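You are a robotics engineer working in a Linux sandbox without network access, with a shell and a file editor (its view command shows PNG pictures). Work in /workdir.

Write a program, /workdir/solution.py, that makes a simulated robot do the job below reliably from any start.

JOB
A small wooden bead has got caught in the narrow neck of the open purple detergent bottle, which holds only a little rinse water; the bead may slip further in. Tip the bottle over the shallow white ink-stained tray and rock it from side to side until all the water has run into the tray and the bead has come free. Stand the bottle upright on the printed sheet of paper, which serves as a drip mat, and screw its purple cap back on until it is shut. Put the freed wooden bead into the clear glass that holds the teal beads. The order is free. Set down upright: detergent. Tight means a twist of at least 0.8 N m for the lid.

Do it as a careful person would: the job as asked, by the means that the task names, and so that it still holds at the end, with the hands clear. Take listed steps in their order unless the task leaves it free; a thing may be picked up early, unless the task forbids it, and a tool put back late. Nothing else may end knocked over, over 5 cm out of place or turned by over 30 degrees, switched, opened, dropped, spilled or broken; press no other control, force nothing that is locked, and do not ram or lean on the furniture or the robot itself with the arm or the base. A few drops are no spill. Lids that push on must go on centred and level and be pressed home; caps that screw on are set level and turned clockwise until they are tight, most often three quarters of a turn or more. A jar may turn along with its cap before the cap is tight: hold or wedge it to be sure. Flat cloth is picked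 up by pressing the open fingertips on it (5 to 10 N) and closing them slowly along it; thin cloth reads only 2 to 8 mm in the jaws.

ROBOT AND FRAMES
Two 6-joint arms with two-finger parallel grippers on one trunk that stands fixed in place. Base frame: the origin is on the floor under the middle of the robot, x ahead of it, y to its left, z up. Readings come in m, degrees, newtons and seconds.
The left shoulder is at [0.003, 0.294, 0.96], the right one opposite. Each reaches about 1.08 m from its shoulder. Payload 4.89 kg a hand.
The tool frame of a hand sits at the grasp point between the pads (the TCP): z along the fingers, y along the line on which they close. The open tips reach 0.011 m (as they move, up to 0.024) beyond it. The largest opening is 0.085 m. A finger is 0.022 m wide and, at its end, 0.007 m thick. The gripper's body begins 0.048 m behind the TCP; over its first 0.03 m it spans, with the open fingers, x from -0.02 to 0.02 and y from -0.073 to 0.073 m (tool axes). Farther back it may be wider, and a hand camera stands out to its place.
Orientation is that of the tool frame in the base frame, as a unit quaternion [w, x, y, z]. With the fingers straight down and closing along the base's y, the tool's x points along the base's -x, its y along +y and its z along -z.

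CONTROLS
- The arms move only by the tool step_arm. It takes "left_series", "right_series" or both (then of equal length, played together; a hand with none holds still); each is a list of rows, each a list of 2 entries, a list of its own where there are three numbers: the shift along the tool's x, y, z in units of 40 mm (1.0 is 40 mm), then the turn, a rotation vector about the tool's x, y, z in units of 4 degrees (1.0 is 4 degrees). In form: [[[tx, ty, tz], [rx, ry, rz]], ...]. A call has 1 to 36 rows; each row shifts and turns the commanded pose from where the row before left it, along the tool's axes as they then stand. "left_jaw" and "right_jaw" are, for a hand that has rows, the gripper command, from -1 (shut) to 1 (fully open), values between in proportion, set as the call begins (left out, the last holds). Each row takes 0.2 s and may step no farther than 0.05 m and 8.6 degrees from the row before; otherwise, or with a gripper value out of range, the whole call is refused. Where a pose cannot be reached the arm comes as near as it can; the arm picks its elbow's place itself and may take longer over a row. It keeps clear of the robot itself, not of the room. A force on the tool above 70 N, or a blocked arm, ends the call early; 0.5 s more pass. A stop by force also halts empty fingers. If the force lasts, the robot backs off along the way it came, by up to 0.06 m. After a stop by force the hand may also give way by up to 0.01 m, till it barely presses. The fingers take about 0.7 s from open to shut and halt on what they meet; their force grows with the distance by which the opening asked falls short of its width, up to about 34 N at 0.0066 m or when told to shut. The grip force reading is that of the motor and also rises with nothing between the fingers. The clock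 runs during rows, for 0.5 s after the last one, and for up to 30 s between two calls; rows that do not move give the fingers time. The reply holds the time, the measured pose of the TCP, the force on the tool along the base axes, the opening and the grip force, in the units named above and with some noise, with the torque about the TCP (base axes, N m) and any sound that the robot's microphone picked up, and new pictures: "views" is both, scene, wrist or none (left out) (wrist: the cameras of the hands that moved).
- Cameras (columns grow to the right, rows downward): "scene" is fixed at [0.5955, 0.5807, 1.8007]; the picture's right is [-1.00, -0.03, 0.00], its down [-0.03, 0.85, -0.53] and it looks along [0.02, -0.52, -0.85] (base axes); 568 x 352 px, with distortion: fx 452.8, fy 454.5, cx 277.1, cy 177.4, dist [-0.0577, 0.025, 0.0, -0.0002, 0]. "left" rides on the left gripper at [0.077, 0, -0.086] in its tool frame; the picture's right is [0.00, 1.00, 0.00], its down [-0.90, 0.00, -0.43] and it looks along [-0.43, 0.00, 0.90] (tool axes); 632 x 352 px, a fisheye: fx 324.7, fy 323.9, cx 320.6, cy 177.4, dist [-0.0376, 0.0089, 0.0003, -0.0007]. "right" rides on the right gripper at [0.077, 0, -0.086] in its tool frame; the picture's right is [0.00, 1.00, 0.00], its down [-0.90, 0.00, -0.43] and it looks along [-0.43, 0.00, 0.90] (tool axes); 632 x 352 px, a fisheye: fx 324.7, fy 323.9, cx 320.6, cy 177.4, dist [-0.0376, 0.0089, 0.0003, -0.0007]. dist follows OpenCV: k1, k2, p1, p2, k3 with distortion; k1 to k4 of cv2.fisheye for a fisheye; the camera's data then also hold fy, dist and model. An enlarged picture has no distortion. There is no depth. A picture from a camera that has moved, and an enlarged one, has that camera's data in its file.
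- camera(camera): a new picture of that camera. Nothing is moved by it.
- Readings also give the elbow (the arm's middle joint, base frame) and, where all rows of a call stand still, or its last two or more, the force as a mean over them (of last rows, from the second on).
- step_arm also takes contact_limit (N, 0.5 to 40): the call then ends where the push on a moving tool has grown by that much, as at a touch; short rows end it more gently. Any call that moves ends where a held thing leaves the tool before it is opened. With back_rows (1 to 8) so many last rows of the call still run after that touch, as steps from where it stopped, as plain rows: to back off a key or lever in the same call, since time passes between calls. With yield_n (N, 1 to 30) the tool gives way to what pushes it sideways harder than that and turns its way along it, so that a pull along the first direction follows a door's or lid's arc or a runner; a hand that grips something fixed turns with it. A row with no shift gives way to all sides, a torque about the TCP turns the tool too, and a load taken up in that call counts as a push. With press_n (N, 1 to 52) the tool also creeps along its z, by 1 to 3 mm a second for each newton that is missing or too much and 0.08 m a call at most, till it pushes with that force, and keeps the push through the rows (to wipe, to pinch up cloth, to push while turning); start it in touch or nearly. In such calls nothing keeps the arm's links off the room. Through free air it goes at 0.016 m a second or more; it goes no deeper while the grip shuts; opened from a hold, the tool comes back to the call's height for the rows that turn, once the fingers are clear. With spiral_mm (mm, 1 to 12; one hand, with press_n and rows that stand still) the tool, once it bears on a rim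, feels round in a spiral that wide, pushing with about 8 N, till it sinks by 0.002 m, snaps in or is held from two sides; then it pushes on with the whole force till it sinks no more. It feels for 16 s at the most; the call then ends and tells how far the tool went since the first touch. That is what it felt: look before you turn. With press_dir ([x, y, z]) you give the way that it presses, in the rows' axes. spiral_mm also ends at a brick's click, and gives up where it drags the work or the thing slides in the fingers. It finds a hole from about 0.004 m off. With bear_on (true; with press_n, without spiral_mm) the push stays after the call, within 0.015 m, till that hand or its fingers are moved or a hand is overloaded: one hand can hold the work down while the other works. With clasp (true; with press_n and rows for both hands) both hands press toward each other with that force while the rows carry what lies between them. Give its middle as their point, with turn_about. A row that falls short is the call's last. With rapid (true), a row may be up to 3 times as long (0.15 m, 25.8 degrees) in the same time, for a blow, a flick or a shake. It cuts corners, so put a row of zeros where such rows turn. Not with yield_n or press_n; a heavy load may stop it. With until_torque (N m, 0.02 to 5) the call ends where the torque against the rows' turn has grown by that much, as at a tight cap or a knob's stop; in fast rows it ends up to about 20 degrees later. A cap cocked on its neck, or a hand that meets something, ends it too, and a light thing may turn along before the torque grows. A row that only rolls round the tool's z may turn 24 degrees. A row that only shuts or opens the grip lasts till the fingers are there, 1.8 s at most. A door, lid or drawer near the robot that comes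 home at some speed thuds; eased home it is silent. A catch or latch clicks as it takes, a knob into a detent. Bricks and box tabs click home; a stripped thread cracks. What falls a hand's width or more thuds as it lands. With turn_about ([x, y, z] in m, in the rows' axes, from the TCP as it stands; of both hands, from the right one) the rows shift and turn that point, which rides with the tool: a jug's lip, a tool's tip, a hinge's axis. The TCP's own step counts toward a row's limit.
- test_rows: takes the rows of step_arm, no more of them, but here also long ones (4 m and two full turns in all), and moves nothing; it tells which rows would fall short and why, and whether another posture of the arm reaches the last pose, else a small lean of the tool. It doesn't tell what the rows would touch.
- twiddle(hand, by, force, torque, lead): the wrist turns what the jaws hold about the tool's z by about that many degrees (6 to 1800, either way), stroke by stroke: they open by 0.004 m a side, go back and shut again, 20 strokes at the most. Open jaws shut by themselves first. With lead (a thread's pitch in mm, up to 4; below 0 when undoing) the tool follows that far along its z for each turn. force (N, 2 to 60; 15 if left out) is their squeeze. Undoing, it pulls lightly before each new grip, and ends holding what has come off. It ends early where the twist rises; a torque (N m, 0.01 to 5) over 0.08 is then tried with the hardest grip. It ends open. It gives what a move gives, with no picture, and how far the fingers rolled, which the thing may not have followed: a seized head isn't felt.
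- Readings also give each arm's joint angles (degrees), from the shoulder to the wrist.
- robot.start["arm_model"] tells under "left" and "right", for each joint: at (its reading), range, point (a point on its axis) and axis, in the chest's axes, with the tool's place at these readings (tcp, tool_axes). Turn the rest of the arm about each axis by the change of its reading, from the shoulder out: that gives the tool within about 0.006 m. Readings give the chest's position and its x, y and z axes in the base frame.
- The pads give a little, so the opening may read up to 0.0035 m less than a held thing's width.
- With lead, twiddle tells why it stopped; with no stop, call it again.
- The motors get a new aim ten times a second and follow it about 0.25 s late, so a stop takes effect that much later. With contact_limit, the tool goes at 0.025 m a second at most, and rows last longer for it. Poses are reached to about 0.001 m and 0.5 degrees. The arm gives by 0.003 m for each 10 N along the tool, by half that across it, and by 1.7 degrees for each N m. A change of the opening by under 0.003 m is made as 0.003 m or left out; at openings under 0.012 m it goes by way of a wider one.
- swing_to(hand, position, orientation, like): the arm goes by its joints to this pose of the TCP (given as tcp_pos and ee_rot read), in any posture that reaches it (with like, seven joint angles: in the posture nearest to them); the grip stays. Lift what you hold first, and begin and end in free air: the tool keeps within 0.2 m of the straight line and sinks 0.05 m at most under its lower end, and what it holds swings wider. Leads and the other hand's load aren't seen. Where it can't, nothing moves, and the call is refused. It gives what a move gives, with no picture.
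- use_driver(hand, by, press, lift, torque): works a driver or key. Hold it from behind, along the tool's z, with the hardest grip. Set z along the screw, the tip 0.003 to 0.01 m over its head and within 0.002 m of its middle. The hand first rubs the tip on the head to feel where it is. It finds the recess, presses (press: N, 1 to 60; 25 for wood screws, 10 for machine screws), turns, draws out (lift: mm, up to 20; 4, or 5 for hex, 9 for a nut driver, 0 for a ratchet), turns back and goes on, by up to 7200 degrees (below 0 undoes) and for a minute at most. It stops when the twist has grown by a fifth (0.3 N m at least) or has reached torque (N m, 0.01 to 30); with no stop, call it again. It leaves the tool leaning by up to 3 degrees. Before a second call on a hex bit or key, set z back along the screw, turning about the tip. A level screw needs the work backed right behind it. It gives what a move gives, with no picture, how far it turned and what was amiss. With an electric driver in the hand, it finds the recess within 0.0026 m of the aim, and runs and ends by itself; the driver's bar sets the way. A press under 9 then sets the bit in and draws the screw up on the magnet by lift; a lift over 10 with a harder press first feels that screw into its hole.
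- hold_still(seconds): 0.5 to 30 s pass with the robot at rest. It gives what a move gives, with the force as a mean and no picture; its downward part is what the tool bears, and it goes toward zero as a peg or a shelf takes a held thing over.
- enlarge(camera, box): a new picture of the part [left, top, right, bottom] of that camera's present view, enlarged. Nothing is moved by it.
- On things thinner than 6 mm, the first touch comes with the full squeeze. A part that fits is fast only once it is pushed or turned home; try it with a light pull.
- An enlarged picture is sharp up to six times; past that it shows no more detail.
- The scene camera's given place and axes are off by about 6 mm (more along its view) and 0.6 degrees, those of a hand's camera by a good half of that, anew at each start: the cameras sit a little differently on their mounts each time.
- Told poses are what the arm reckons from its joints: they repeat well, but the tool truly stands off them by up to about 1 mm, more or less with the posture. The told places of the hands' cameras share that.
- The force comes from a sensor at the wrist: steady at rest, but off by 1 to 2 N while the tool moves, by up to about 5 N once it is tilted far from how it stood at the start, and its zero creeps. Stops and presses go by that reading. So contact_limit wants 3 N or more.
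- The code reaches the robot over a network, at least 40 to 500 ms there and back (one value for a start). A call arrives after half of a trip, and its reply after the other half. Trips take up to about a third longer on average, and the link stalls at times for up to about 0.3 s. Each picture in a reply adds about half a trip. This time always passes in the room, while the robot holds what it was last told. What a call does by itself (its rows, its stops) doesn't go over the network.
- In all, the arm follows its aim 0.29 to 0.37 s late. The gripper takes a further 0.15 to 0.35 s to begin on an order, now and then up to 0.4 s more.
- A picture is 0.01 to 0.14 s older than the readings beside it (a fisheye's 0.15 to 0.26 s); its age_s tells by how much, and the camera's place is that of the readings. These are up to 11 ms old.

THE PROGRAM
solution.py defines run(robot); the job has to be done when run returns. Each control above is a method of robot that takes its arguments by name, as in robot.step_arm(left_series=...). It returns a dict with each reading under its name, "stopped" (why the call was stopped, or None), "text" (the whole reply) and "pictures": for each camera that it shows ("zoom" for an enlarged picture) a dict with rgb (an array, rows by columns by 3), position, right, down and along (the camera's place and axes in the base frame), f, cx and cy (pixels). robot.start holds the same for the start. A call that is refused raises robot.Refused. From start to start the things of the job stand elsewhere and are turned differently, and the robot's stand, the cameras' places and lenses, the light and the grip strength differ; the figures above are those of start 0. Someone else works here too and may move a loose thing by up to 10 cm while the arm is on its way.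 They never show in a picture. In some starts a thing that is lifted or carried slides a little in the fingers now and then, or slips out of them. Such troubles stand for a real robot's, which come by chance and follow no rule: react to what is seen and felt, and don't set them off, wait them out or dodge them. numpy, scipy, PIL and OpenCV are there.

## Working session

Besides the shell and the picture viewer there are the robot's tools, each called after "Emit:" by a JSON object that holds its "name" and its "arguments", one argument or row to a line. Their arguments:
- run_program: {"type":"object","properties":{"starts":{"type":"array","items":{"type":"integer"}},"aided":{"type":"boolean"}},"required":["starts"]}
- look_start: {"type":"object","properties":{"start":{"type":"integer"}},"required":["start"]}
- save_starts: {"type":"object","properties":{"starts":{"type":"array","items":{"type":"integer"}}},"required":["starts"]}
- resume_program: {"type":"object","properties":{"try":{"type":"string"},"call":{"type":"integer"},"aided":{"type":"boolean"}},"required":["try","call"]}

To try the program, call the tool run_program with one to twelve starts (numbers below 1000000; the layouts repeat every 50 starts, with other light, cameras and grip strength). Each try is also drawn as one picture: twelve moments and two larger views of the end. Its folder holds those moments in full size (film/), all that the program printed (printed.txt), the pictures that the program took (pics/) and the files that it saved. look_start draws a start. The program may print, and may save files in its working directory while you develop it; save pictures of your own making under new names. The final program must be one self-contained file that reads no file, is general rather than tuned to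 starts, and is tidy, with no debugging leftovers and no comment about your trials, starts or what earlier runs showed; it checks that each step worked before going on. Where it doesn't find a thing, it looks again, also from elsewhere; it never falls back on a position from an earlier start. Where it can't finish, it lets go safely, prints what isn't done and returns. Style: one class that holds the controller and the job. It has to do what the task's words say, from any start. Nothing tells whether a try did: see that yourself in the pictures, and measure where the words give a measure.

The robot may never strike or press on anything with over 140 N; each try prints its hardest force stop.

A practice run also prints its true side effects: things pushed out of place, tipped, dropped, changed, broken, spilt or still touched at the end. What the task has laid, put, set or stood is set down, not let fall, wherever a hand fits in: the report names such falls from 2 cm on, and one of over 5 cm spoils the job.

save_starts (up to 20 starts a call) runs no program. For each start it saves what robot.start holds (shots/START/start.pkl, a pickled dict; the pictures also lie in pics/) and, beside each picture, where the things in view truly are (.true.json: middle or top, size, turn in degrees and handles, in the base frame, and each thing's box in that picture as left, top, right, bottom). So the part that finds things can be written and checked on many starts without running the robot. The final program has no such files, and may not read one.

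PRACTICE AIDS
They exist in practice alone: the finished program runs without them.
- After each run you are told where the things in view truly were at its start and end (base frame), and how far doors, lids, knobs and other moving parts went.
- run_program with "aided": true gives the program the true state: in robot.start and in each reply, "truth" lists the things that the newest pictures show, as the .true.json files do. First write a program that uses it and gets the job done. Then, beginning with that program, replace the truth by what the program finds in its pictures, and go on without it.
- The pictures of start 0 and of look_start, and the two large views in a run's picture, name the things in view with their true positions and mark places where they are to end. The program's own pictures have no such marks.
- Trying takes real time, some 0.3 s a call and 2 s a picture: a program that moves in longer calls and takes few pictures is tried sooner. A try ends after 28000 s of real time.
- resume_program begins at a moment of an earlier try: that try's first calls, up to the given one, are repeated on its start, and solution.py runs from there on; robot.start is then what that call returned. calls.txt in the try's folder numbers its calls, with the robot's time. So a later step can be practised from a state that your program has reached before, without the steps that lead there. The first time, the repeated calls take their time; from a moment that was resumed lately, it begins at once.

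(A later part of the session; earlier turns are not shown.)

```bash
cd /workdir; cat src/a_geometry.py src/b_vision.py
```

```text
"""Empty the detergent bottle into the tray, cap it, stand it on the paper, and put the bead into the glass.

The right hand holds the bottle by its handle. The left hand turns the bottle by its neck where the handle
faces away, screws the cap on and moves the bead. Poses are 4 x 4 matrices; lengths are m, angles degrees.
"""
import contextlib
import itertools

import cv2
import numpy as np
from scipy import ndimage, optimize
from scipy.spatial.transform import Rotation

# ---------------------------------------------------------------- sizes of the things

DESK_Z = 0.74
RIM_Z, RIM_R, SPOUT_Z = 0.25, 0.025, 0.283      # the bottle's rim, and the height at which its neck ends
HANDLE_X, HANDLE_Z, HANDLE_WIDTH = 0.07, 0.157, 0.024
NECK_WIDTH = 0.052
CAP_R, CAP_H, CAP_GRIP_Z, CAP_SHUT_Z = 0.029, 0.04, 0.026, 0.247
TRAY_HALF, TRAY_CORNER, TRAY_H, TRAY_FLOOR = (0.07, 0.05), 0.02, 0.016, 0.004
GLASS_R, GLASS_H, GLASS_FILL = 0.04, 0.092, 0.018
PAPER_HALF = (0.14, 0.108)
BEAD_R = 0.009
OPEN = 0.085

# Blocks with rounded upright edges in each thing's own frame: x0, x1, y0, y1, z0, z1, corner radius.
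# The desk's frame lies at its front left corner, x along the front edge; the bottle's x points to its handle.
BLOCKS = {
    'desk': [(0, 1.6, 0, 0.8, -0.1, 0, 0)],
    'furniture': [(0.395, 1.25, 0.397, 0.8, 0, 0.14, 0),        # monitor riser
                  (0.58, 1.25, 0.435, 0.8, 0, 0.16, 0),         # monitor foot
                  (0.305, 1.4, 0.513, 0.8, 0, 1.0, 0),          # monitor
                  (0.08, 0.295, 0.455, 0.8, 0, 0.1, 0),         # box
                  (1.08, 1.6, 0.2, 0.8, 0, 0.8, 0),             # lamp
                  (0.7, 1.6, -1.3, -0.5, -0.7, 0.25, 0),        # chair
                  (-1.4, -0.05, 0.165, 0.8, -0.1, 0.03, 0),     # side table
                  (-1.2, -0.52, 0.22, 0.58, 0, 0.36, 0),        # sewing machine
                  (-1.4, 1.6, 0.78, 0.9, 0, 1.5, 0)],           # wall
    'robot': [(-0.16, 0.16, -0.58, 0.58, 0, 0.8, 0), (-0.14, -0.05, -0.04, 0.04, 0.8, 2.0, 0)],
    'bottle': [(-0.083, 0.083, -0.046, 0.046, 0, 0.115, 0.03), (-0.083, 0.03, -0.046, 0.046, 0, 0.225, 0.03),
               (0, 0.08, -0.013, 0.013, 0, 0.22, 0.01), (-0.03, 0.03, -0.03, 0.03, 0, 0.292, 0.03)],
    'cap': [(-CAP_R, CAP_R, -CAP_R, CAP_R, 0, CAP_H, CAP_R)],
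    'tray': [(-TRAY_HALF[0], TRAY_HALF[0], -TRAY_HALF[1], TRAY_HALF[1], 0, TRAY_H, TRAY_CORNER)],
    'glass': [(-GLASS_R, GLASS_R, -GLASS_R, GLASS_R, 0, GLASS_H, GLASS_R)],
}

# ---------------------------------------------------------------- poses


def shifted(x=0.0, y=0.0, z=0.0):
    offset = np.stack(np.broadcast_arrays(x, y, z), -1)
    pose = np.tile(np.eye(4), offset.shape[:-1] + (1, 1))
    pose[..., :3, 3] = offset
    return pose


def turned(axis, degrees):
    angle = np.radians(degrees)
    i, j = {'x': (1, 2), 'y': (2, 0), 'z': (0, 1)}[axis]
    pose = np.tile(np.eye(4), np.shape(angle) + (1, 1))
    pose[..., i, i] = pose[..., j, j] = np.cos(angle)
    pose[..., j, i], pose[..., i, j] = np.sin(angle), -np.sin(angle)
    return pose


def standing(x, y, yaw=0.0, lift=0.0):
    """Pose of a thing that stands on the desk, or hangs upright above it."""
    return shifted(x, y, DESK_Z + lift) @ turned('z', yaw)


def pointing(heading, pitch):
    """Tool orientation: the fingers point along heading, pitched down, with the camera above or beyond them."""
    return turned('z', heading) @ turned('y', np.add(pitch, 90)) @ turned('z', 180)


def apply(pose, points):
    return np.asarray(points, float) @ np.swapaxes(pose[..., :3, :3], -1, -2) + pose[..., None, :3, 3]


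def place(pose):
    return pose[..., :3, 3]


def yaw_of(pose):
    return np.degrees(np.arctan2(pose[..., 1, 0], pose[..., 0, 0]))


def upright(pose):
    return pose[..., 2, 2] > 0.7


def wrapped(degrees):
    return (degrees + 180) % 360 - 180


def unit(vector):
    return vector / np.linalg.norm(vector, axis=-1, keepdims=True)


def grid(*axes):
    """All combinations of the given values, as one flat array for each axis."""
    return [values.ravel() for values in np.meshgrid(*axes, indexing='ij')]


def between(first, last, share):
    """Poses on the straight way from first to last."""
    share = np.asarray(share)[..., None]
    turn = Rotation.from_matrix(first[:3, :3].T @ last[..., :3, :3]).as_rotvec()
    poses = shifted(*(place(first) + share * (place(last) - place(first))).T)
    poses[..., :3, :3] = first[:3, :3] @ Rotation.from_rotvec(share * turn).as_matrix()
    return poses


def turn_between(first, last):
    return np.degrees(Rotation.from_matrix(first[:3, :3].T @ last[..., :3, :3]).magnitude())


def steps_of(path):
    """Shift (m) and rotation vector (degrees) from each pose to the next, in the axes of the former."""
    steps = np.linalg.inv(path[:-1]) @ path[1:]
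    return place(steps), Rotation.from_matrix(steps[:, :3, :3]).as_rotvec(degrees=True)


def oval(x0, x1, half_y, z, power=2.0, count=24):
    """Points on a level superellipse."""
    angle = np.linspace(0, 2 * np.pi, count, endpoint=False)
    x, y = (np.sign(wave) * np.abs(wave) ** (2 / power) for wave in (np.cos(angle), np.sin(angle)))
    return np.stack([(x0 + x1) / 2 + x * (x1 - x0) / 2, y * half_y, np.full(count, z)], 1)


def circle(radius, z, count=24):
    return oval(-radius, radius, radius, z, count=count)


def beside(blocks, points):
    """Signed level distance from each point to each block."""
    x0, x1, y0, y1, _, _, corner = np.transpose(blocks)
    x = np.abs(points[..., 0, None] - (x0 + x1) / 2) - (x1 - x0) / 2 + corner
    y = np.abs(points[..., 1, None] - (y0 + y1) / 2) - (y1 - y0) / 2 + corner
    return np.hypot(np.maximum(x, 0), np.maximum(y, 0)) + np.minimum(np.maximum(x, y), 0) - corner


def distance_to(blocks, points):
    """Signed distance from each point to the nearest of some blocks."""
    z0, z1 = np.transpose(blocks)[4:6]
    side, z = beside(blocks, points), np.abs(points[..., 2, None] - (z0 + z1) / 2) - (z1 - z0) / 2
    return (np.hypot(np.maximum(side, 0), np.maximum(z, 0)) + np.minimum(np.maximum(side, z), 0)).min(-1)


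def lift_over(blocks, centres, radii):
    """How far each ball has to rise to lie on top of the blocks below it."""
    square = radii[..., None] ** 2 - np.maximum(beside(blocks, centres), 0) ** 2
    lift = np.transpose(blocks)[5] + np.sqrt(np.maximum(square, 0)) - centres[..., 2, None]
    return np.where(square > 0, lift, -np.inf).max(-1)


# Points on the skin of the things that are carried.
SKINS = {
    'bottle': np.concatenate(
        [oval(-0.083, 0.083, 0.046, z, 3.5, 16) for z in (0, 0.05, 0.1)]
        + [oval(-0.083, 0.03, 0.046, z, 3.5, 12) for z in (0.145, 0.19)]
        + [circle(0.035, 0.224, 8), circle(0.028, 0.255, 8), circle(0.028, SPOUT_Z, 12), [(0.078, 0, 0.21)]]),
    'cap': np.concatenate([circle(CAP_R, z, 8) for z in (0, CAP_H)]),
    'bead': np.zeros((1, 3)),
}

# ---------------------------------------------------------------- the arms (the left mirrors the right)

OTHER = {'left': 'right', 'right': 'left'}
MIRROR = {'left': np.diag([1.0, -1, 1, 1]), 'right': np.eye(4)}
SHOULDER = np.array([0.06, -0.42, 0.96])
UPPER_ARM, FOREARM, WRIST_SIDE, WRIST_OUT, TOOL_LENGTH = 0.425, 0.392, 0.134, 0.1, 0.242
JOINT_LOW = np.array([-168, -93, 9, -65, -160, -174.5])
JOINT_HIGH = np.array([168, 110, 163, 272, 160, 174.5])
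WRIST_SIGN = {'left': 1, 'right': -1}       # the right wrist works folded up, which keeps it off the desk
CAMERA = np.array([[0, -0.9026, -0.4305, 0.077], [1, 0, 0, 0], [0, -0.4305, 0.9026, -0.086], [0, 0, 0, 1]])

# Balls (x, y, z, radius) that cover the links, in the frames of the upper arm, forearm, wrist and tool.
LINK_BALLS = [np.array(balls) for balls in (
    [(0, 0, 0, 0.08)] + [(0, 0.138, z, 0.072) for z in np.linspace(0, UPPER_ARM, 6)],
    [(0, 0.03, 0, 0.07)] + [(0, 0.007, z, 0.052) for z in np.linspace(0.07, FOREARM, 6)],
    [(0, -0.15, 0, 0.052), (0, -0.07, 0, 0.047), (-0.018, 0, 0, 0.052), (0.04, 0, 0, 0.047)],
    [(0, 0, -0.26, 0.052), (0, 0, -0.21, 0.048), (0, 0, -0.165, 0.046), (0, 0, -0.12, 0.044),
     (0.075, -0.016, -0.095, 0.028), (0.075, 0.016, -0.095, 0.028), (-0.04, 0, -0.09, 0.028)])]
LONG_LINKS, BEFORE_HAND, BEFORE_FINGERS = 14, 20, 25        # counts of balls from the shoulder on


def link_frames(hand, joints):
    """Frames of the upper arm, forearm, wrist and tool."""
    q = np.moveaxis(joints, -1, 0)
    upper = shifted(*SHOULDER) @ turned('z', q[0]) @ turned('y', q[1])
    fore = upper @ shifted(z=UPPER_ARM) @ turned('y', q[2])
    wrist = fore @ shifted(0, WRIST_SIDE, FOREARM) @ turned('y', -q[3])
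    tool = wrist @ shifted(WRIST_OUT) @ turned('x', -q[4] - 90) @ turned('z', q[5] + 180) @ shifted(z=TOOL_LENGTH)
    return [MIRROR[hand] @ frame for frame in (upper, fore, wrist, tool @ MIRROR[hand])]


def joints_for(hand, pose):
    """Joint angles that put the tool at pose; NaN where it is out of reach."""
    pose = MIRROR[hand] @ pose @ MIRROR[hand]
    tool_x, tool_z = pose[..., :3, 0], pose[..., :3, 2]
    wrist = place(pose) - TOOL_LENGTH * tool_z - SHOULDER
    with np.errstate(invalid='ignore', divide='ignore'):
        q1 = np.arctan2(wrist[..., 1], wrist[..., 0]) - np.arcsin(WRIST_SIDE / np.hypot(wrist[..., 0], wrist[..., 1]))
        ahead = np.stack([np.cos(q1), np.sin(q1), 0 * q1], -1)
        aside = np.cross([0, 0, 1], ahead)
        q5 = WRIST_SIGN[hand] * np.arccos(np.clip((tool_z * aside).sum(-1), -1, 1))
        out = np.cross(tool_z, aside) / np.sin(q5)[..., None]
        joint = wrist - WRIST_OUT * out
        reach, height = (joint * ahead).sum(-1), joint[..., 2]
        q3 = np.arccos((reach ** 2 + height ** 2 - UPPER_ARM ** 2 - FOREARM ** 2) / (2 * UPPER_ARM * FOREARM))
        q2 = np.arctan2(reach, height) - np.arctan2(FOREARM * np.sin(q3), UPPER_ARM + FOREARM * np.cos(q3))
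        q4 = (q2 + q3 - np.arctan2(-out[..., 2], (out * ahead).sum(-1)) + 1.3) % (2 * np.pi) - 1.3
        q6 = np.arctan2(-(np.cross(out, tool_x) * tool_z).sum(-1), -(out * tool_x).sum(-1))
    return np.degrees(np.stack([q1, q2, q3, q4, q5, q6], -1))


def slack(joints):
    """By how much the joints stay within their ranges and away from a stretched wrist."""
    return np.minimum(np.minimum(joints - JOINT_LOW, JOINT_HIGH - joints).min(-1), np.abs(joints[..., 4]) - 15)


def allowed(joints, spare=4):
    return slack(joints) > spare


def finger_balls(opening):
    side = [(0, opening / 2 + 0.003, 0.006, 0.013), (0, opening / 2 + 0.012, -0.022, 0.018),
            (0, 0.042 + 0.12 * opening, -0.055, 0.024)]
    return np.concatenate([side, np.multiply(side, (1, -1, 1, 1)), [(0, 0, -0.08, 0.038)]])


def arm_balls(hand, joints, opening):
    """Centres and radii of the balls that cover an arm, from the shoulder to the fingers."""
    frames = link_frames(hand, joints)
    groups = list(zip(frames, LINK_BALLS)) + [(frames[3], finger_balls(opening))]
    return (np.concatenate([apply(frame, balls[:, :3]) for frame, balls in groups], -2),
            np.concatenate([balls[:, 3] for _, balls in groups]))


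def gaps(centres, radii, other_centres, other_radii):
    """For each ball, the gap to the nearest of the other balls."""
    square = ((centres ** 2).sum(-1)[..., None] + (other_centres ** 2).sum(-1)[..., None, :]
              - 2 * centres @ np.swapaxes(other_centres, -1, -2))
    return (np.sqrt(np.maximum(square, 0)) - other_radii).min(-1) - radii


# ---------------------------------------------------------------- pictures


def lens(picture, angle):
    """How far from the middle of a fisheye picture a ray shows, in focal lengths."""
    return angle * np.polyval([*picture['dist'][::-1], 1], angle ** 2)


def rays_through(picture, rows, columns):
    x, y = (columns - picture['cx']) / picture['f'], (rows - picture['cy']) / picture['fy']
    aside, angles = np.hypot(x, y) + 1e-9, np.linspace(0, 1.6, 400)
    angle = np.interp(aside, lens(picture, angles), angles)
    return np.stack([x * np.sin(angle) / aside, y * np.sin(angle) / aside, np.cos(angle)], -1) @ picture['axes']


def pixels_of(picture, points):
    """Rows and columns at which points show."""
    x, y, z = np.moveaxis((points - picture['position']) @ picture['axes'].T, -1, 0)
    aside = np.hypot(x, y) + 1e-9
    scale = lens(picture, np.minimum(np.arctan2(aside, z), 1.6)) / aside
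    return [picture['cy'] + picture['fy'] * y * scale, picture['cx'] + picture['f'] * x * scale]


def tone_at(picture, tone, points):
    """One of a picture's tones where the points show in it; NaN outside the picture."""
    return ndimage.map_coordinates(picture[tone], pixels_of(picture, points), order=1, cval=np.nan)


def prepared(picture):
    """Adds to a picture its tones (logarithms of colour ratios) and the rays along the outline of what is purple."""
    picture = dict(picture, axes=np.array([picture[key] for key in ('right', 'down', 'along')]))
    smooth = cv2.GaussianBlur(picture['rgb'].astype(np.float32), (0, 0), 0.8)
    red, green, blue = np.moveaxis(np.log(smooth + 6), -1, 0)
    light, warm, pink = np.log(smooth.mean(-1) + 6), red - blue, (red + blue) / 2 - green
    purple = (pink > 0.25) & (blue - green > 0.4) & (blue > 3.4)
    purple = ndimage.binary_opening(purple | ndimage.binary_fill_holes(purple) & (light < 3.6))
    other = ((light > 4.3) & (pink < 0.12)) | ((warm > 0.4) & (red > 3.8))
    unclear = ndimage.binary_dilation(purple | (light < 3.9), iterations=2)
    outline = np.nonzero(ndimage.binary_dilation(purple) & ~ndimage.binary_erosion(purple, border_value=1))
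    unclipped = np.where(smooth.max(-1) < 252, light, 0)
    tan = np.maximum(warm, np.percentile(warm[unclipped >= np.percentile(unclipped, 85)], 30) + 0.12)
    ink = cv2.GaussianBlur(cv2.morphologyEx(light, cv2.MORPH_BLACKHAT, np.ones((7, 7), np.uint8)), (0, 0), 2)
    ink[ndimage.binary_dilation(ink > 0.075, iterations=6)] = np.nan       # print is fainter than the edges of things
    warm, rosy, ink = np.where(unclear, np.nan, [warm, red - green, ink])
    return dict(picture, light=light, red=red, teal=green - red, tan=tan, warm=warm, rosy=rosy, ink=ink,
                purple=purple.astype(np.float32) - other,
                rays=rays_through(picture, *outline), sharp=ndimage.binary_dilation(other, iterations=3)[outline])


# ---------------------------------------------------------------- things told by the contrast along their edges

LEVERS = {'desk': 0.6, 'paper': 0.12, 'tray': 0.06}      # a turn of 1 radian moves their edges about so far


def rim_of(half, corner, z, count):
    """Points round a rounded rectangle, and the outward direction at each."""
    toward = oval(-half[0], half[0], half[1], 0, 2.0, count)
    toward /= np.abs(toward[:, :2] / half).max(1, keepdims=True)
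    core = np.clip(toward, [corner - half[0], corner - half[1], 0], [half[0] - corner, half[1] - corner, 0])
    outward = unit(toward - core)
    return core + corner * outward + (0, 0, z), outward


def contrasts(name, gap):
    """Pairs of points on a thing: (tone, full contrast, points that have more of it, points that have less)."""
    if name == 'fingers':
        corners = np.array([(-0.011, 0, -0.024), (-0.011, 0, 0.0105), (0.011, 0, 0.0105), (0.011, 0.0065, 0.0105),
                            (0.011, 0.0065, 0.003)]) + (0, OPEN / 2, 0)
        edge = np.concatenate([np.linspace(a, b, 8)[1:-1] for a, b in zip(corners, corners[1:])])
        outward = gap / 3 * np.repeat([(-0.7, -0.7, 0), (0, -0.8, 0.6), (0.5, 0, 0.8), (0.4, 0.9, 0)], 6, 0)
        return [('red', 0.8, (edge + outward) * side, (edge - outward) * side) for side in ((1, 1, 1), (1, -1, 1))]
    if name == 'desk':
        edge = np.array([(x, 0, 0) for x in np.linspace(0.05, 0.9, 24)] + [(0, y, 0) for y in np.linspace(0.05, 0.5, 24)])
        inward = np.repeat([(0, gap, 0), (gap, 0, 0)], 24, 0)
        return [('light', 0.5, edge + inward, edge - inward)]
    if name == 'tray':
        edge, outward = rim_of(TRAY_HALF, TRAY_CORNER, TRAY_H, 28)
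        pairs = [('warm', 0.06, edge - (0.001 + gap) * outward, edge + gap * outward)]
        rim = edge - 0.002 * outward
        return pairs + [('light', 0.1, rim, rim + side * outward) for side in (-0.004, 0.004) if gap < 0.005]
    if name == 'paper':
        edge, outward = rim_of(PAPER_HALF, 0.005, 0, 48)
        text, blank = rim_of((0.054, 0.08), 0.005, 0, 24)
        lines = np.transpose(grid(np.linspace(0.02, 0.09, 4), np.linspace(-0.055, 0.07, 6), [0]))
        text += (0.055, 0.008, 0)
        return [('rosy', 0.02, edge - (gap + 0.003) * outward, edge + (gap + 0.003) * outward),
                ('ink', 0.012, text - (gap + 0.006) * blank, text + (gap + 0.008) * blank),
                ('ink', 0.012, lines, lines - (0.125, 0, 0))]
    if name == 'glass':
        rim = circle(GLASS_R - 0.001, GLASS_H)
        return [('teal', 0.2, circle(0.019, 0.014), circle(0.036 + gap, 0.014)),
                *[('light', 0.2, circle(GLASS_R - 0.001 + side, GLASS_H), rim) for side in (-0.005, 0.005)]]
    inner, outer = circle(max(BEAD_R - 0.0005 - gap, 0.002), 0, 16), circle(BEAD_R + 0.0005 + gap, 0, 16)
    return [('tan', 0.2, inner, outer), ('warm', 0.3, inner, outer)]


def contrast_scores(name, pictures, poses, gap):
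    """For each picture and pose, from -1 to 1, how well the thing's contrasts show."""
    scores = [[np.nan_to_num(np.tanh((tone_at(picture, tone, apply(poses, more))
                                      - tone_at(picture, tone, apply(poses, less))) / full)).mean(-1)
               for picture in pictures] for tone, full, more, less in contrasts(name, gap)]
    return np.min(scores, 0) if name == 'fingers' else np.mean(scores, 0)


def match(name, pictures, poses, step):
    """The pose at which a thing's contrasts show best, and its score; the search starts from poses a step apart."""
    thirds = np.array([-1, 0, 1]) / 3
    x, y, z, yaw = grid(thirds, thirds, thirds if name == 'fingers' else [0],
                        np.degrees(thirds / LEVERS[name]) if name in LEVERS else [0])
    while True:
        scores = contrast_scores(name, pictures, poses, max(step, 0.0015)).sum(0)
        poses = poses[np.argsort(-scores)[:int(step * 20000)]]
        if step < 0.001:
            return poses[0], contrast_scores(name, pictures, poses[0], 0.003).max()
        poses = (poses[:, None] @ shifted(x * step, y * step, z * step) @ turned('z', yaw * step)).reshape(-1, 4, 4)
        step /= 3


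# ---------------------------------------------------------------- purple things, told by their outline

# Level sections of the bottle (z, x0, x1, half width, power of the superellipse), and its handle's middle line.
BOTTLE_SECTIONS = np.array([(0, -0.08, 0.081, 0.045, 2.8), (0.191, -0.08, 0.081, 0.045, 3),
                            (0.207, -0.063, 0.05, 0.039, 2.7), (0.212, -0.053, 0.033, 0.036, 2.7),
                            (0.226, -0.0335, 0.0335, 0.0345, 2.5), (0.237, -0.026, 0.026, 0.0265, 2)])
HANDLE_LINE = np.array([(0.0675, 0, 0.105), (0.0665, 0, 0.192), (0.0585, 0, 0.2035), (0.03, 0, 0.213)])
HEIGHTS = {'bottle': RIM_Z, 'cap': CAP_H, 'capped': CAP_SHUT_Z + CAP_H}
INSIDES = {'bottle': np.concatenate([oval(-0.075, 0.015, 0.038, z, count=6) for z in (0.11, 0.15, 0.19)] + [
    [(x, 0, z) for x in (-0.075, 0.075) for z in (0.004, 0.05, 0.1)], HANDLE_LINE, circle(0.025, 0.225, 4)]),
    'cap': np.concatenate([circle(CAP_R - 0.006, z, 8) for z in (0.006, CAP_H - 0.006)])}
INSIDES['capped'] = np.concatenate([INSIDES['bottle'], INSIDES['cap'][::4] + (0, 0, CAP_SHUT_Z)])
# The ways in which they lie when they have fallen, with their middles over the origin.
LYING = {'bottle': np.array([shifted(z=half) @ turned(axis, side) @ shifted(z=-RIM_Z / 2)
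                             for axis, half in (('x', 0.046), ('y', 0.083)) for side in (90, -90)]),
         'cap': shifted(z=[CAP_R]) @ turned('x', 90) @ shifted(z=-CAP_H / 2)}
CAP_FLIP = shifted(z=CAP_H) @ turned('y', 180)      # the cap's outline is the same either way up
# How far a fit may shift a thing along, and turn it about, x, y and z: of the room, or of the tool that holds it.
ON_DESK = {'bottle': (0.05, 0.05, 0, 0, 0, 30), 'cap': (0.05, 0.05, 0, 0, 0, 0)}
FALLEN = {'bottle': (0.05, 0.05, 0.012, 8, 8, 30), 'cap': (0.05, 0.05, 0.002, 2, 2, 30)}
IN_HAND = {'bottle': (0.008, 0.001, 0.008, 8, 8, 4), 'cap': (0.006, 0.0005, 0.003, 1, 3, 0)}


def middle_of(name, pose):
    return place(pose @ shifted(z=HEIGHTS.get(name, 0) / 2))


def depth(name, points):
    """About how far points lie outside the visible skin of the bottle, the cap or both; negative inside."""
    if name == 'capped':
        return np.minimum(depth('bottle', points), depth('cap', points - (0, 0, CAP_SHUT_Z)))
    x, y, z = np.moveaxis(points, -1, 0)
    ends = np.maximum(-z, z - HEIGHTS[name])
    if name == 'cap':
        side = np.hypot(x, y) - CAP_R
        return np.maximum(np.maximum(side, ends), 0.707 * (side + z - CAP_H + 0.004))
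    x0, x1, half, power = (np.interp(z, BOTTLE_SECTIONS[:, 0], column) for column in BOTTLE_SECTIONS.T[1:])
    off = x - (x0 + x1) / 2
    side = np.hypot(off, y) * (1 - (np.abs(2 * off / (x1 - x0)) ** power + np.abs(y / half) ** power + 1e-12) ** (-1 / power))
    notch = np.minimum(x - 0.0225, np.minimum(z - 0.1115, 0.21 - z))
    result = np.maximum(np.maximum(side, ends), notch)
    for start, way in zip(HANDLE_LINE, np.diff(HANDLE_LINE, axis=0)):
        share = np.clip((points - start) @ way / (way @ way), 0, 1)
        result = np.minimum(result, np.linalg.norm(points - start - share[..., None] * way, axis=-1) - 0.011)
    return result


def passing(name, pose, eyes, rays):
    """In a thing's frame: where each ray comes nearest to it or goes deepest, and where it first meets it."""
    eyes, rays = apply(np.linalg.inv(pose), eyes), rays @ pose[:3, :3]
    each = np.arange(len(rays))
    middle = eyes + rays * (((0, 0, HEIGHTS[name] / 2) - eyes) * rays).sum(1, keepdims=True)
    points = middle[:, None] + rays[:, None] * np.linspace(-1, 1, 41)[:, None] * (HEIGHTS[name] / 2 + 0.025)
    depths = depth(name, points)
    first = points[each, (depths <= np.maximum(depths.min(1, keepdims=True), 0)).argmax(1)]
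    points = points[each, depths.argmin(1), None] + rays[:, None] * np.linspace(-0.005, 0.005, 11)[:, None]
    return points[each, depth(name, points).argmin(1)], first


def outline_near(name, pose, pictures, others, reach, count):
    """Eyes, rays and sharpness of the purple outline within reach of a thing, without that of the other things."""
    parts = []
    for picture in pictures:
        rays, sharp = picture['rays'], picture['sharp']
        eyes = np.broadcast_to(picture['position'], rays.shape)
        ahead = rays @ (middle_of(name, pose) - picture['position']) > 0
        keep = ahead & (depth(name, passing(name, pose, eyes, rays)[0]) < reach)
        for other, other_pose in others.items():
            keep &= depth(other, passing(other, other_pose, eyes, rays)[0]) > 0.005
        chosen = np.flatnonzero(keep)[::keep.sum() // count | 1]
        parts.append((eyes[chosen], rays[chosen], sharp[chosen]))
    return [np.concatenate(part) for part in zip(*parts)]


def misses(name, pose, outline):
    """Where and by how much the rays of an outline pass a thing (below 0: go through it), and which of them count.

    A ray that borders on something dark, on the label or on the mouth only has to hit the thing; the others graze it.
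    """
    eyes, rays, sharp = outline
    points, first = passing(name, pose, eyes, rays)
    mouth = (np.hypot(*first.T[:2]) < 0.0235) & (first[:, 2] > 0.24)
    label = (np.abs(first - (0, 0, 0.046)) < (0.072, 1, 0.042)).all(1) & (name != 'cap')
    miss = depth(name, points)
    return points, miss, (sharp & ~mouth & ~label) | (miss > 0)


def fit_outline(name, pose, tool, outline, widths=(0.016, 0.008, 0.004, 0.002)):
    """Moves a thing on the desk, or in the tool, till it fits an outline; tells its pose and the share that agrees."""
    pivot = np.linalg.inv(pose) @ (standing(*middle_of(name, pose)[:2]) if tool is None else tool)
    kind = 'cap' if name == 'cap' else 'bottle'
    freedom = (IN_HAND if tool is not None else ON_DESK if upright(pose) else FALLEN)[kind]
    freedom, moved = np.concatenate([freedom[:3], np.radians(freedom[3:])]) + 1e-6, np.zeros(6)
    for width in np.repeat(widths, 3):
        points, miss, counts = misses(name, pose, outline)
        slope = depth(name, points[:, None] + 0.002 * np.eye(3)) - depth(name, points[:, None] - 0.002 * np.eye(3))
        along = outline[1] @ pose[:3, :3]
        normal = unit(slope - along * (slope * along).sum(1, keepdims=True) + 1e-9) @ pivot[:3, :3]
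        change = np.concatenate([normal, np.cross(apply(np.linalg.inv(pivot), points), normal)], 1)
        weighted = change.T * counts / (1 + (miss / width) ** 2) ** 2 / (4 * width) ** 2
        step = np.linalg.solve(weighted @ change + np.diag(freedom ** -2), weighted @ miss - moved / freedom ** 2)
        move = shifted(*step[:3])
        move[:3, :3] = Rotation.from_rotvec(step[3:]).as_matrix()
        pose, moved = pose @ pivot @ move @ np.linalg.inv(pivot), moved + step
    grazes = np.abs(miss) < 0.003
    return pose, grazes.sum() / max((counts | grazes).sum(), 0.6 * len(miss), 30)


def likeliest(name, pictures, guesses):
    """The few among many guesses at the bottle's pose whose silhouettes cover the most purple and the least else."""
    covers = np.zeros(len(guesses))
    for picture in pictures:
        tone = picture['purple'][::4, ::4] - 0.1
        rows, columns = pixels_of(picture, apply(guesses, SKINS['bottle'] * (1, 1, HEIGHTS[name] / SPOUT_Z)))
        for index, corners in enumerate((np.stack([columns, rows], -1) / 4).round().astype(np.int32)):
            silhouette = cv2.fillConvexPoly(np.zeros(tone.shape, np.uint8), cv2.convexHull(corners), 1)
            covers[index] += (tone * silhouette).sum()
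    return guesses[np.argsort(-covers)[:6]]


def purple_scores(name, pictures, poses, others):
    """For each picture and pose, from -1 to 1, how purple the thing's place is; 0 where another explains it."""
    scores = np.array([np.nan_to_num(tone_at(picture, 'purple', apply(poses, INSIDES[name]))).mean(-1)
                       for picture in pictures])
    for picture, row in zip(pictures, scores):
        for other, other_pose in others.items():
            rays = unit(middle_of(name, poses[row > 0]) - picture['position'])
            eyes = np.broadcast_to(picture['position'], rays.shape)
            row[row > 0] *= depth(other, passing(other, other_pose, eyes, rays)[0]) > 0.005
    return scores


def fit_purple(name, pictures, guesses, others, tool=None):
    """The pose of the bottle or the cap that fits best, starting from some guesses, and its score."""
    outline = outline_near(name, guesses[0], pictures, others, 0.04 if tool is None and upright(np.array(guesses)).all() else 0.15, 200)
    pose, _ = max((fit_outline(name, guess, tool, outline) for guess in guesses), key=lambda fit: fit[1])
    outline = outline_near(name, pose, pictures, others, 0.025 if tool is None else 0.15, 400)
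    return fit_outline(name, pose, tool, outline, (0.004, 0.002))


def shading(pictures, pose):
    """The share of the cap that shows as it should: dark where one looks into its opening, and light elsewhere."""
    points, agrees = np.concatenate([INSIDES['cap'], circle(0.008, CAP_H / 2, 8)]), []
    for picture in pictures:
        eye = apply(np.linalg.inv(pose), [picture['position']])[0]
        entry = points + (eye - points) * points[:, 2:] / (points[:, 2:] - eye[2])
        into = (eye[2] < 0) & (np.linalg.norm(entry, axis=1) < CAP_R - 0.003)
        dark = tone_at(picture, 'light', apply(pose, points)) < np.percentile(picture['light'], 80) - 1.3
        agrees.append(into == dark)
    return np.mean(agrees)


def fit_fallen_cap(pictures, guesses, others, before):
    """Like fit_purple, for a cap that may lie any way round; in doubt it still points as before."""
    fits = [fit_purple('cap', pictures, guesses[upright(guesses) == stands], others) for stands in (True, False)]
    fits += [(pose @ CAP_FLIP, score) for pose, score in fits]
    return max(fits, key=lambda fit: fit[1] + shading(pictures, fit[0]) + 0.08 * fit[0][:3, 2] @ before[:3, 2])
```

```bash
cd /workdir; cat src/c_control.py
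```

```text
# ---------------------------------------------------------------- the controller and the job

STILL = [[0, 0, 0], [0, 0, 0]]
STANDOFF = 0.09
CARRY_LIFT, FALLEN_LIFT = 0.02, 0.08
PAPER_LIFT = 0.08       # so that a bottle that sags in the fingers does not drag the paper along
BEAD_OPENING = 0.03
FINGERTIPS = np.transpose(grid((-0.011, 0.011), (-0.0215, 0.0215), [0.0228]))       # their corners, opened for the bead
HANDLE_GRIP = shifted(HANDLE_X, 0, HANDLE_Z) @ pointing(180, 5)     # the tool in the bottle's frame
SLIDES = np.array([turned('y', pitch) @ shifted(along) @ turned('x', twist)       # of a thing, in the tool's axes
                   for pitch in range(-36, 37, 12) for along in np.arange(-3, 4) * 0.015 for twist in range(-45, 46, 15)])
SURVEY = {'left': shifted(0.44, 0.12, 1.25) @ pointing(45, 52),
          'right': shifted(0.55, -0.35, 1.17) @ pointing(28, 28)}
PARK = {'left': shifted(0.42, 0.36, 1.15) @ pointing(180, 90), 'right': SURVEY['right']}
CAP_GRIPS = shifted(z=CAP_GRIP_Z) @ pointing(np.arange(0, 360, 15), 90)
CAP_SLANTS = np.array([shifted(z=CAP_H / 2) @ pointing(heading, pitch) @ turned('z', roll) @ shifted(z=-0.008)
                       for heading in range(270, 630, 30) for pitch in (35, 55, 0, -35, -55) for roll in (0, 180)])
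ABOVE_NECK = shifted(z=SPOUT_Z + 0.06) @ pointing(0, 90)
WOUND_BACK, TIGHT = 165, 1.0        # the last joint's angle at which screwing begins, and the twist (N m) that ends it
FAR = shifted(z=10)
BEAD_ROLL, POUR_ROLL, ROCK_SWING = 112, 167, 8
ROLLS = np.linspace(0, POUR_ROLL, 31)

# For each thing: the step of the search over the desk, the turns that are tried, and the score that shows it is there.
SEARCHES = {'bottle': (0.02, np.arange(0, 360, 45), 0.42), 'cap': (0.01, [0], 0.5),
            'tray': (0.01, np.arange(0, 180, 10), 0.38), 'paper': (0.018, np.arange(0, 360, 9), 0.55),
            'glass': (0.006, [0], 0.5), 'bead': (0.005, [0], 0.55)}
NEARBY, ANYWHERE = 0.13, 1.3


class Job:
    def __init__(self, robot):
        self.robot = robot
        self.now = robot.start
        self.at = {'robot': np.eye(4)}                  # where the things that stand were last seen
        self.held = {'left': None, 'right': None}       # name of the held thing, and the tool's pose in its frame
        self.mounts = dict.fromkeys(OTHER, (0.5, place(CAMERA) @ CAMERA[:3, :3]))       # score, offset from the TCP
        self.fallen = set()                             # things that may have ceased to stand upright
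        self.emptied = self.capped = False
        self.random = np.random.default_rng(0)

    # ------------------------------------------------------------ readings and moves

    def call(self, control, **arguments):
        try:
            reply = getattr(self.robot, control)(**arguments)
        except self.robot.Refused as refusal:
            raise RuntimeError(f'{control} was refused ({refusal})') from refusal
        if 'left_tcp_pos' in reply:
            self.now = reply
        return reply

    def tool(self, hand):
        pose = shifted(*self.now[hand + '_tcp_pos'])
        pose[:3, :3] = Rotation.from_quat(np.roll(self.now[hand + '_ee_rot'], -1)).as_matrix()
        return pose

    def joints(self, hand):
        return np.delete(self.now[hand + '_joint angles'], 2)

    def opening(self, hand):
        return self.now[hand + '_grip_width']

    def holds(self, hand):
        return self.opening(hand) > 0.01

    def held_pose(self, hand):
        return self.tool(hand) @ np.linalg.inv(self.held[hand][1])

    def pose_of(self, name):
        """Where a thing is, be it held or standing; None if that is not known."""
        for hand, held in self.held.items():
            if held and held[0] == name:
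                return self.held_pose(hand)
        if name == 'cap' and self.capped:
            return self.pose_of('bottle') @ shifted(z=CAP_SHUT_Z)
        return self.at.get(name)

    def play(self, hand, rows, **options):
        """Runs rows; tells why they were stopped, or None."""
        stopped = self.call('step_arm', **{hand + '_series': rows}, **options)['stopped']
        if 'left the tool' in (stopped or ''):
            self.call('hold_still', seconds=1.5)        # the fingers take that long to shut on nothing
        return stopped

    def set_jaws(self, hand, opening):
        self.play(hand, [STILL] * 5, **{hand + '_jaw': 2 * opening / OPEN - 1})

    def follow(self, hand, path, pace=1.0, **options):
        """Runs along a path of tool poses, easing in and out; tells why it was stopped, or None."""
        path = np.concatenate([[self.tool(hand)], path])
        shifts, turns = steps_of(path)
        effort = np.maximum(np.linalg.norm(shifts, axis=1) / 0.04, np.linalg.norm(turns, axis=1) / 7.5) / pace
        done = np.concatenate([[0], np.cumsum(effort + 1e-9)])
        calls = int(np.ceil(1.5 * done[-1] / 34))
        time = np.linspace(0, 1, max(2, int(np.ceil(1.5 * done[-1] / calls))) + 1)[1:]
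        for part in range(calls):
            index = np.interp((part + time ** 2 * (3 - 2 * time)) / calls * done[-1], done, np.arange(len(done)))
            whole = np.minimum(index.astype(int), len(path) - 2)
            aims = [between(path[i], path[i + 1], share) for i, share in zip(whole, index - whole)]
            shifts, turns = steps_of(np.array([self.tool(hand), *aims]))
            rows = [[(shift / 0.04).tolist(), (turn / 4).tolist()] for shift, turn in zip(shifts, turns)]
            stopped = self.play(hand, rows + [STILL], **options)
            if stopped:
                return stopped
            if np.linalg.norm(place(self.tool(hand)) - place(aims[-1])) > 0.012:
                return 'fell short'
        return None

    def move(self, hand, path, pace=1.0, **options):
        stopped = self.follow(hand, path, pace, **options)
        if stopped:
            raise RuntimeError(f'the {hand} arm was stopped ({stopped})')

    def touch_down(self, hand, depth, force=4.0):
        """Lowers the hand slowly by depth at most; tells whether it met something."""
        rows = [[(self.tool(hand)[2, :3] * -0.002 / 0.04).tolist(), [0, 0, 0]]] * min(36, int(np.ceil(depth / 0.002)))
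        return bool(self.play(hand, rows, contact_limit=force))

    # ------------------------------------------------------------ planning

    def over_desk(self, points):
        """How far points lie within the desk's front and left edges."""
        return apply(np.linalg.inv(self.at['desk']), points)[..., :2].min(-1)

    def room_around(self, hand, centres, radii, ignore=(), things=None, other=None):
        """Gap from each ball to the things, and to the other arm in the postures given (else as it stands)."""
        room = np.ones(centres.shape[:-1])
        for name, pose in {**self.at, **(things or {})}.items():
            if name in BLOCKS and name not in ignore:
                room = np.minimum(room, distance_to(BLOCKS[name], apply(np.linalg.inv(pose), centres)) - radii)
        other = self.joints(OTHER[hand])[None] if other is None else other
        if len(other):
            held = self.held[OTHER[hand]]
            far, far_radii = self.body(OTHER[hand], other, OPEN, held if held and held[0] not in ignore else None)
            room = np.minimum(room, gaps(centres, radii, far.reshape(-1, 3), np.tile(far_radii, len(other))))
        return room

    @staticmethod
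    def body(hand, joints, opening, held):
        centres, radii = arm_balls(hand, joints, opening)
        if held:
            skin = apply(link_frames(hand, joints)[3] @ np.linalg.inv(held[1]), SKINS[held[0]])
            centres, radii = np.concatenate([centres, skin], -2), np.concatenate([radii, np.zeros(skin.shape[-2])])
        return centres, radii

    def room(self, hand, poses, touch=(), opening=None, held=None, spare=4, sag=0.0, **world):
        """The clearance of an arm at each tool pose, -1 out of reach.

        The fingers may meet the things in touch, and what they hold is taken to hang lower by sag.
        """
        joints = joints_for(hand, poses)
        able = allowed(joints, spare)
        result = np.full(able.shape, -1.0)
        if able.any():
            held = self.held[hand] if held is None else held
            centres, radii = self.body(hand, joints[able], self.opening(hand) if opening is None else opening, held)
            rooms = [0.015 + gaps(centres[:, BEFORE_HAND:], radii[BEFORE_HAND:], centres[:, :LONG_LINKS], radii[:LONG_LINKS])]
            own, load = held[:1] if held else (), BEFORE_FINGERS + len(finger_balls(0))
            centres[:, load:, 2] = np.maximum(centres[:, load:, 2] - sag, DESK_Z)
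            for part, ignore in ((slice(BEFORE_FINGERS), own), (slice(BEFORE_FINGERS, load), (*own, *touch)),
                                 (slice(load, None), (*own, *touch, 'desk'))):
                rooms.append(self.room_around(hand, centres[:, part], radii[part], ignore, **world))
            result[able] = np.concatenate(rooms, 1).min(1)
        return result

    def room_along(self, hand, path, spare, **terms):
        joints = joints_for(hand, path)
        if not allowed(joints, spare).all() or np.abs(np.diff(joints, axis=0)).max() > 30:
            return np.full(len(path), -1.0)
        return self.room(hand, path, spare=spare, **terms)

    def route(self, hand, start, goal, poses_of, bend, margin=0.03, tries=150, **terms):
        """A clear path between two states: the straight one, else the shortest of some curved ones, else None."""
        ends = poses_of(np.array([start, goal]))
        spare = min(0, slack(joints_for(hand, ends[0])) - 1)
        first, last = self.room(hand, ends, spare=spare, **terms) - 0.003
        t = np.linspace(0, 1, 48)[:, None]
        needed = np.minimum(margin, np.minimum(first + 0.2 * t ** 2, last + 0.2 * (1 - t) ** 2))[:, 0]
        found = []
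        for count in range(tries if first > -1 and last > 0 else 0):
            early, late = (bend() * min(1.0, count / 40) for _ in range(2))
            path = poses_of(start + t * (goal - start) + 3 * t * (1 - t) * ((1 - t) * early + t * late))
            if (self.room_along(hand, path, spare, **terms) >= needed).all():
                found.append(path)
                if count == 0 or len(found) == 4:
                    break
        return min(found, key=lambda path: np.linalg.norm(steps_of(path)[0], axis=1).sum()
                   + bool(self.held[hand]) * 5 * max(0, 0.08 - self.over_desk(place(path)).min()), default=None)

    def free_route(self, hand, goal):
        return self.route(hand, self.joints(hand), joints_for(hand, goal), lambda joints: link_frames(hand, joints)[3],
                          lambda: self.random.normal((0, -25, 0, 0, 0, 0), (20, 20, 25, 25, 20, 30)), tries=300)

    def carry_route(self, hand, held, start, goal, **terms):
        """A low path that takes a held thing from one pose to another, if possible with room for it to slide."""
        def poses_of(states):
            x, y, z, yaw, share = states.T
            poses = between(start, goal, share)
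            poses[:, :3, :3] = turned('z', yaw)[:, :3, :3] @ poses[:, :3, :3]
            return shifted(x, y, z) @ poses @ held[1]

        def bend():
            return self.random.uniform((-0.2, -0.2, 0, -40, 0), (0.15, 0.2, rise, 40, 0))

        for margin, sag, rise in ((0.04, 0.06, 0), (0.03, 0.06, 0.15), (0.02, 0.06, 0.3), (0.02, 0.035, 0.3), (0.02, 0, 0.3)):
            margin = margin if upright(start) else 0.04
            path = self.route(hand, np.zeros(5), np.eye(5)[4], poses_of, bend, margin, 80, held=held, sag=sag, **terms)
            if path is not None:
                return path
        return None

    def go_to_any(self, hand, poses, cost=0.0):
        """Goes through free air to the cheapest of the poses that has a clear way; tells which."""
        travel = np.abs(joints_for(hand, poses) - self.joints(hand)) @ (1, 1, 1, 0.6, 0.6, 0.3)
        for index in np.argsort(cost + travel / 100)[:8]:
            path = self.free_route(hand, poses[index])
            if path is not None:
                self.move(hand, path, 0.6 if self.held[hand] else 1.0)
                return index
        raise RuntimeError(f'the {hand} arm has no clear way')

    def park(self, hand):
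        self.go_to_any(hand, PARK[hand][None])

    def approach_room(self, hand, grips, name, opening=OPEN, standoff=STANDOFF, **world):
        """Clearance for coming straight at each grip."""
        stations = [grips @ shifted(z=-standoff * share) for share in (0, 0.5, 1)]
        room = np.min([self.room(hand, poses, (name, 'desk'), opening, (), **world) for poses in stations], 0)
        return np.where(np.abs(joints_for(hand, stations[0]) - joints_for(hand, stations[2])).max(-1) < 60, room, -1)

    def bottle_spots(self):
        """Poses in which the bottle stands free on the desk with its handle in the right hand's reach."""
        along, depth, yaw = grid(np.arange(0.16, 1.0, 0.04), np.arange(0.08, 0.34, 0.04), np.arange(150, 290, 15))
        spots = standing(*place(self.at['desk'] @ shifted(along, depth)).T[:2], yaw)
        spots = spots[allowed(joints_for('right', spots @ HANDLE_GRIP))]
        skin = apply(spots, SKINS['bottle'])
        room = np.min([self.over_desk(skin).min(1), self.room_around('right', skin, 0, ('bottle', 'desk'), other=()).min(1),
                       self.approach_room('right', spots @ HANDLE_GRIP, 'bottle', other=(), things={'bottle': FAR})], 0)
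        return spots[room > 0.025], room[room > 0.025]

    def cap_spots(self):
        """Free places for the cap in the left hand's reach; those with room round them, and near to it, come first."""
        spots = self.at['desk'] @ shifted(*grid(np.arange(0.08, 0.7, 0.04), np.arange(0.08, 0.34, 0.04)))
        room = self.room_around('left', place(spots)[:, None], CAP_R, ('cap', 'desk'), other=())[:, 0]
        cost = np.linalg.norm(place(spots) - place(self.pose_of('cap')), axis=1) - 5 * np.minimum(room, 0.1)
        fit = (room > 0.02) & (joints_for('left', spots @ CAP_GRIPS[0] @ shifted(z=-STANDOFF))[:, 2] > 30)
        return spots[fit][np.argsort(cost[fit])]

    # ------------------------------------------------------------ looking

    def look(self, *hands):
        """New pictures from the hands' cameras, whose places are checked against the open fingers that they show."""
        pictures = []
        for hand in hands:
            picture = prepared(self.call('camera', camera=hand)['pictures'][hand])
            if self.opening(hand) > OPEN - 0.001:
                guesses = self.tool(hand) @ shifted(*grid(*[np.linspace(-0.009, 0.009, 7)] * 3))
                fingers, score = match('fingers', [picture], guesses, 0.003)
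                if score > self.mounts[hand][0]:
                    self.mounts[hand] = score, picture['axes'] @ (picture['position'] - place(fingers))
            pictures.append(dict(picture, position=place(self.tool(hand)) + self.mounts[hand][1] @ picture['axes']))
        return pictures

    def purple_shapes(self, name):
        """The shape in which the bottle or the cap shows, and the pose of the other one if that shows apart."""
        other = 'cap' if name == 'bottle' else 'bottle'
        if name == 'bottle' and self.capped:
            return 'capped', {}
        return name, {} if self.pose_of(other) is None else {other: self.pose_of(other)}

    def inside(self, name, poses):
        """Whether poses lie over the inside of the tray or the glass."""
        return beside(BLOCKS[name], place(np.linalg.inv(self.at[name]) @ poses))[..., 0] < 0

    def sighting(self, name, pictures, reach):
        """The pose on the desk, within reach of a thing's last place, at which it shows best; and its score."""
        step, turns, _ = SEARCHES[name]
        offsets = step * np.arange(-np.ceil(reach / step), np.ceil(reach / step) + 1)
        x, y, _ = middle_of(name, self.at.get(name, self.at['desk']))
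        poses = standing(*grid(x + offsets, y + offsets))
        on_desk = place(np.linalg.inv(self.at['desk']) @ poses)[:, :2]
        poses = poses[((on_desk > 0.03) & (on_desk < (1.15, 0.45))).all(1) | (name == 'bead' and self.inside('tray', poses))]
        if not len(poses):
            return None, 0
        if name == 'bead':
            poses[:, 2, 3] += BEAD_R + TRAY_FLOOR * self.inside('tray', poses) + GLASS_FILL * self.inside('glass', poses)
        turns = turned('z', turns)
        if name in self.fallen:
            turns = np.concatenate([turns, *(turned('z', yaw) @ LYING[name] for yaw in range(0, 360, 30))])
        poses = poses @ turns[:, None]
        if name not in HEIGHTS:
            fits = [match(name, pictures, poses.reshape(-1, 4, 4), step)]
            if name in LEVERS and name in self.at:
                fits.append(match(name, pictures, self.at[name][None], step))
            return max(fits, key=lambda fit: fit[1])
        shape, others = self.purple_shapes(name)
        scores = np.array([purple_scores(shape, pictures, alike, others).sum(0) for alike in poses])
        guesses = poses[np.arange(len(turns)), scores.argmax(1)][np.argsort(-scores.max(1))][:32]
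        if name == 'bottle' and name in self.at:
            guesses = [*guesses, self.at[name]]
        if scores.max() < 0.3:
            return None, 0
        if name == 'cap' and name in self.fallen:
            return fit_fallen_cap(pictures, guesses, others, self.at.get(name, np.eye(4)))
        return fit_purple(shape, pictures, guesses, others)

    def locate(self, name, pictures, reach=NEARBY):
        """Notes where a thing stands; tells whether the pictures show it."""
        pose, score = self.sighting(name, pictures, reach)
        if score > SEARCHES[name][2]:
            self.at[name] = pose
        return score > SEARCHES[name][2]

    def has_moved(self, name, pictures, in_view=1.0):
        """Whether a thing, of which a share is in view, clearly shows at another place than before, which is noted."""
        pose, score = self.sighting(name, pictures, NEARBY)
        moved = (score > in_view * SEARCHES[name][2] and np.linalg.norm(place(pose) - place(self.at[name])) > 0.015
                 and (name in HEIGHTS or score > self.sighting(name, pictures, 0.001)[1] + 0.1)
                 and (name != 'paper' or turn_between(self.at[name], pose) < 90))       # half hidden, it fits turned round
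        if moved:
            self.at[name] = pose
        return moved

    def look_round(self, pictures):
        """Keeps up with the small things on the desk, which the arms have to go round."""
        for name in ('tray', 'glass', 'cap'):
            if name in self.at:
                self.has_moved(name, pictures)

    def check_grip(self, hand, pictures, stands=False):
        """Notes how the held thing lies in the fingers now; tells whether the pictures show that."""
        (name, grip), enough = self.held[hand], 0.5
        pose, tool, (shape, others) = self.held_pose(hand), self.tool(hand), self.purple_shapes(name)
        if stands:
            pose, score = fit_purple(shape, pictures, [standing(*place(pose)[:2], yaw_of(pose))], others)
        else:
            pose, score = fit_purple(shape, pictures, [pose], others, tool)
        if score < enough:
            x, z = grid((-0.015, 0, 0.015), (-0.015, 0, 0.015) if name == 'bottle' else (0.008, 0.018, 0.028))
            near = tool @ shifted(x, 0, z) @ np.linalg.inv(tool) @ pose
            far = likeliest(shape, pictures, tool @ SLIDES @ np.linalg.inv(grip)) if name == 'bottle' else []
            slid = fit_purple(shape, pictures, [*far, *near], others, tool)
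            (pose, score), enough = slid if slid[1] > score + 0.1 else (pose, score), 0.25
        if score > enough:
            self.held[hand] = name, np.linalg.inv(pose) @ tool
        return score > enough

    def view(self, name, target, distance, pitch, other=None, then=None, away=False):
        """Puts the left camera where it sees target, clear of the right arm's postures; with away, somewhere new."""
        heading, steep, roll, far = grid(np.arange(0, 360, 30), (45, 60, 75, 88), (0, 90, 180, 270), (1.0, 1.25, 1.55))
        eyes = shifted(*target) @ pointing(heading, steep) @ shifted(z=-distance * far) @ turned('z', roll)
        poses = eyes @ turned('x', -10) @ np.linalg.inv(CAMERA)
        sight = target + (place(eyes) - target)[:, None] * np.linspace(0.15, 1, 9)[:, None]
        free = self.room_around('left', sight, 0, (name, 'desk'), other=other if then is None else then).min(1)
        cost = 100 * np.maximum(0.07 - free, 0) + np.abs(steep - pitch) / 15 + 4 * (far - 1)
        if away:
            near = np.linalg.norm(place(eyes) - place(self.tool('left') @ CAMERA), axis=1) < 0.4 * distance
            cost += 10 * near + self.random.uniform(0, 2, len(cost))
        clear = np.minimum(self.room('left', poses), self.room('left', poses, other=other)) > 0.045
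        if not clear.any():
            raise RuntimeError(f'no view of the {name}')
        self.go_to_any('left', poses[clear], cost[clear])

    def search(self, name, distance, pitch, **postures):
        """Gets a good view of a thing with the left camera, trying other sides and the whole desk if need be."""
        misses = 0 if name in self.at else 2
        for _ in range(10):
            if misses < 2:
                target, far = middle_of(name, self.at[name]), distance
            else:
                target, far = place(self.at['desk'] @ shifted(0.8 - 0.3 * ((misses - 2) % 3), 0.2)), max(distance, 0.45)
            self.view(name, target, far, pitch, away=misses > 0, **postures)
            pictures = self.look('left')
            if not self.locate(name, pictures, ANYWHERE if misses else NEARBY):
                misses += 1
            elif misses > 1 or np.linalg.norm((middle_of(name, self.at[name]) - target)[:2]) > 0.08:
                misses = 0
            else:
                return pictures
        self.fallen |= {name} & set(LYING)
        raise RuntimeError(f'the {name} is nowhere to be seen')
```

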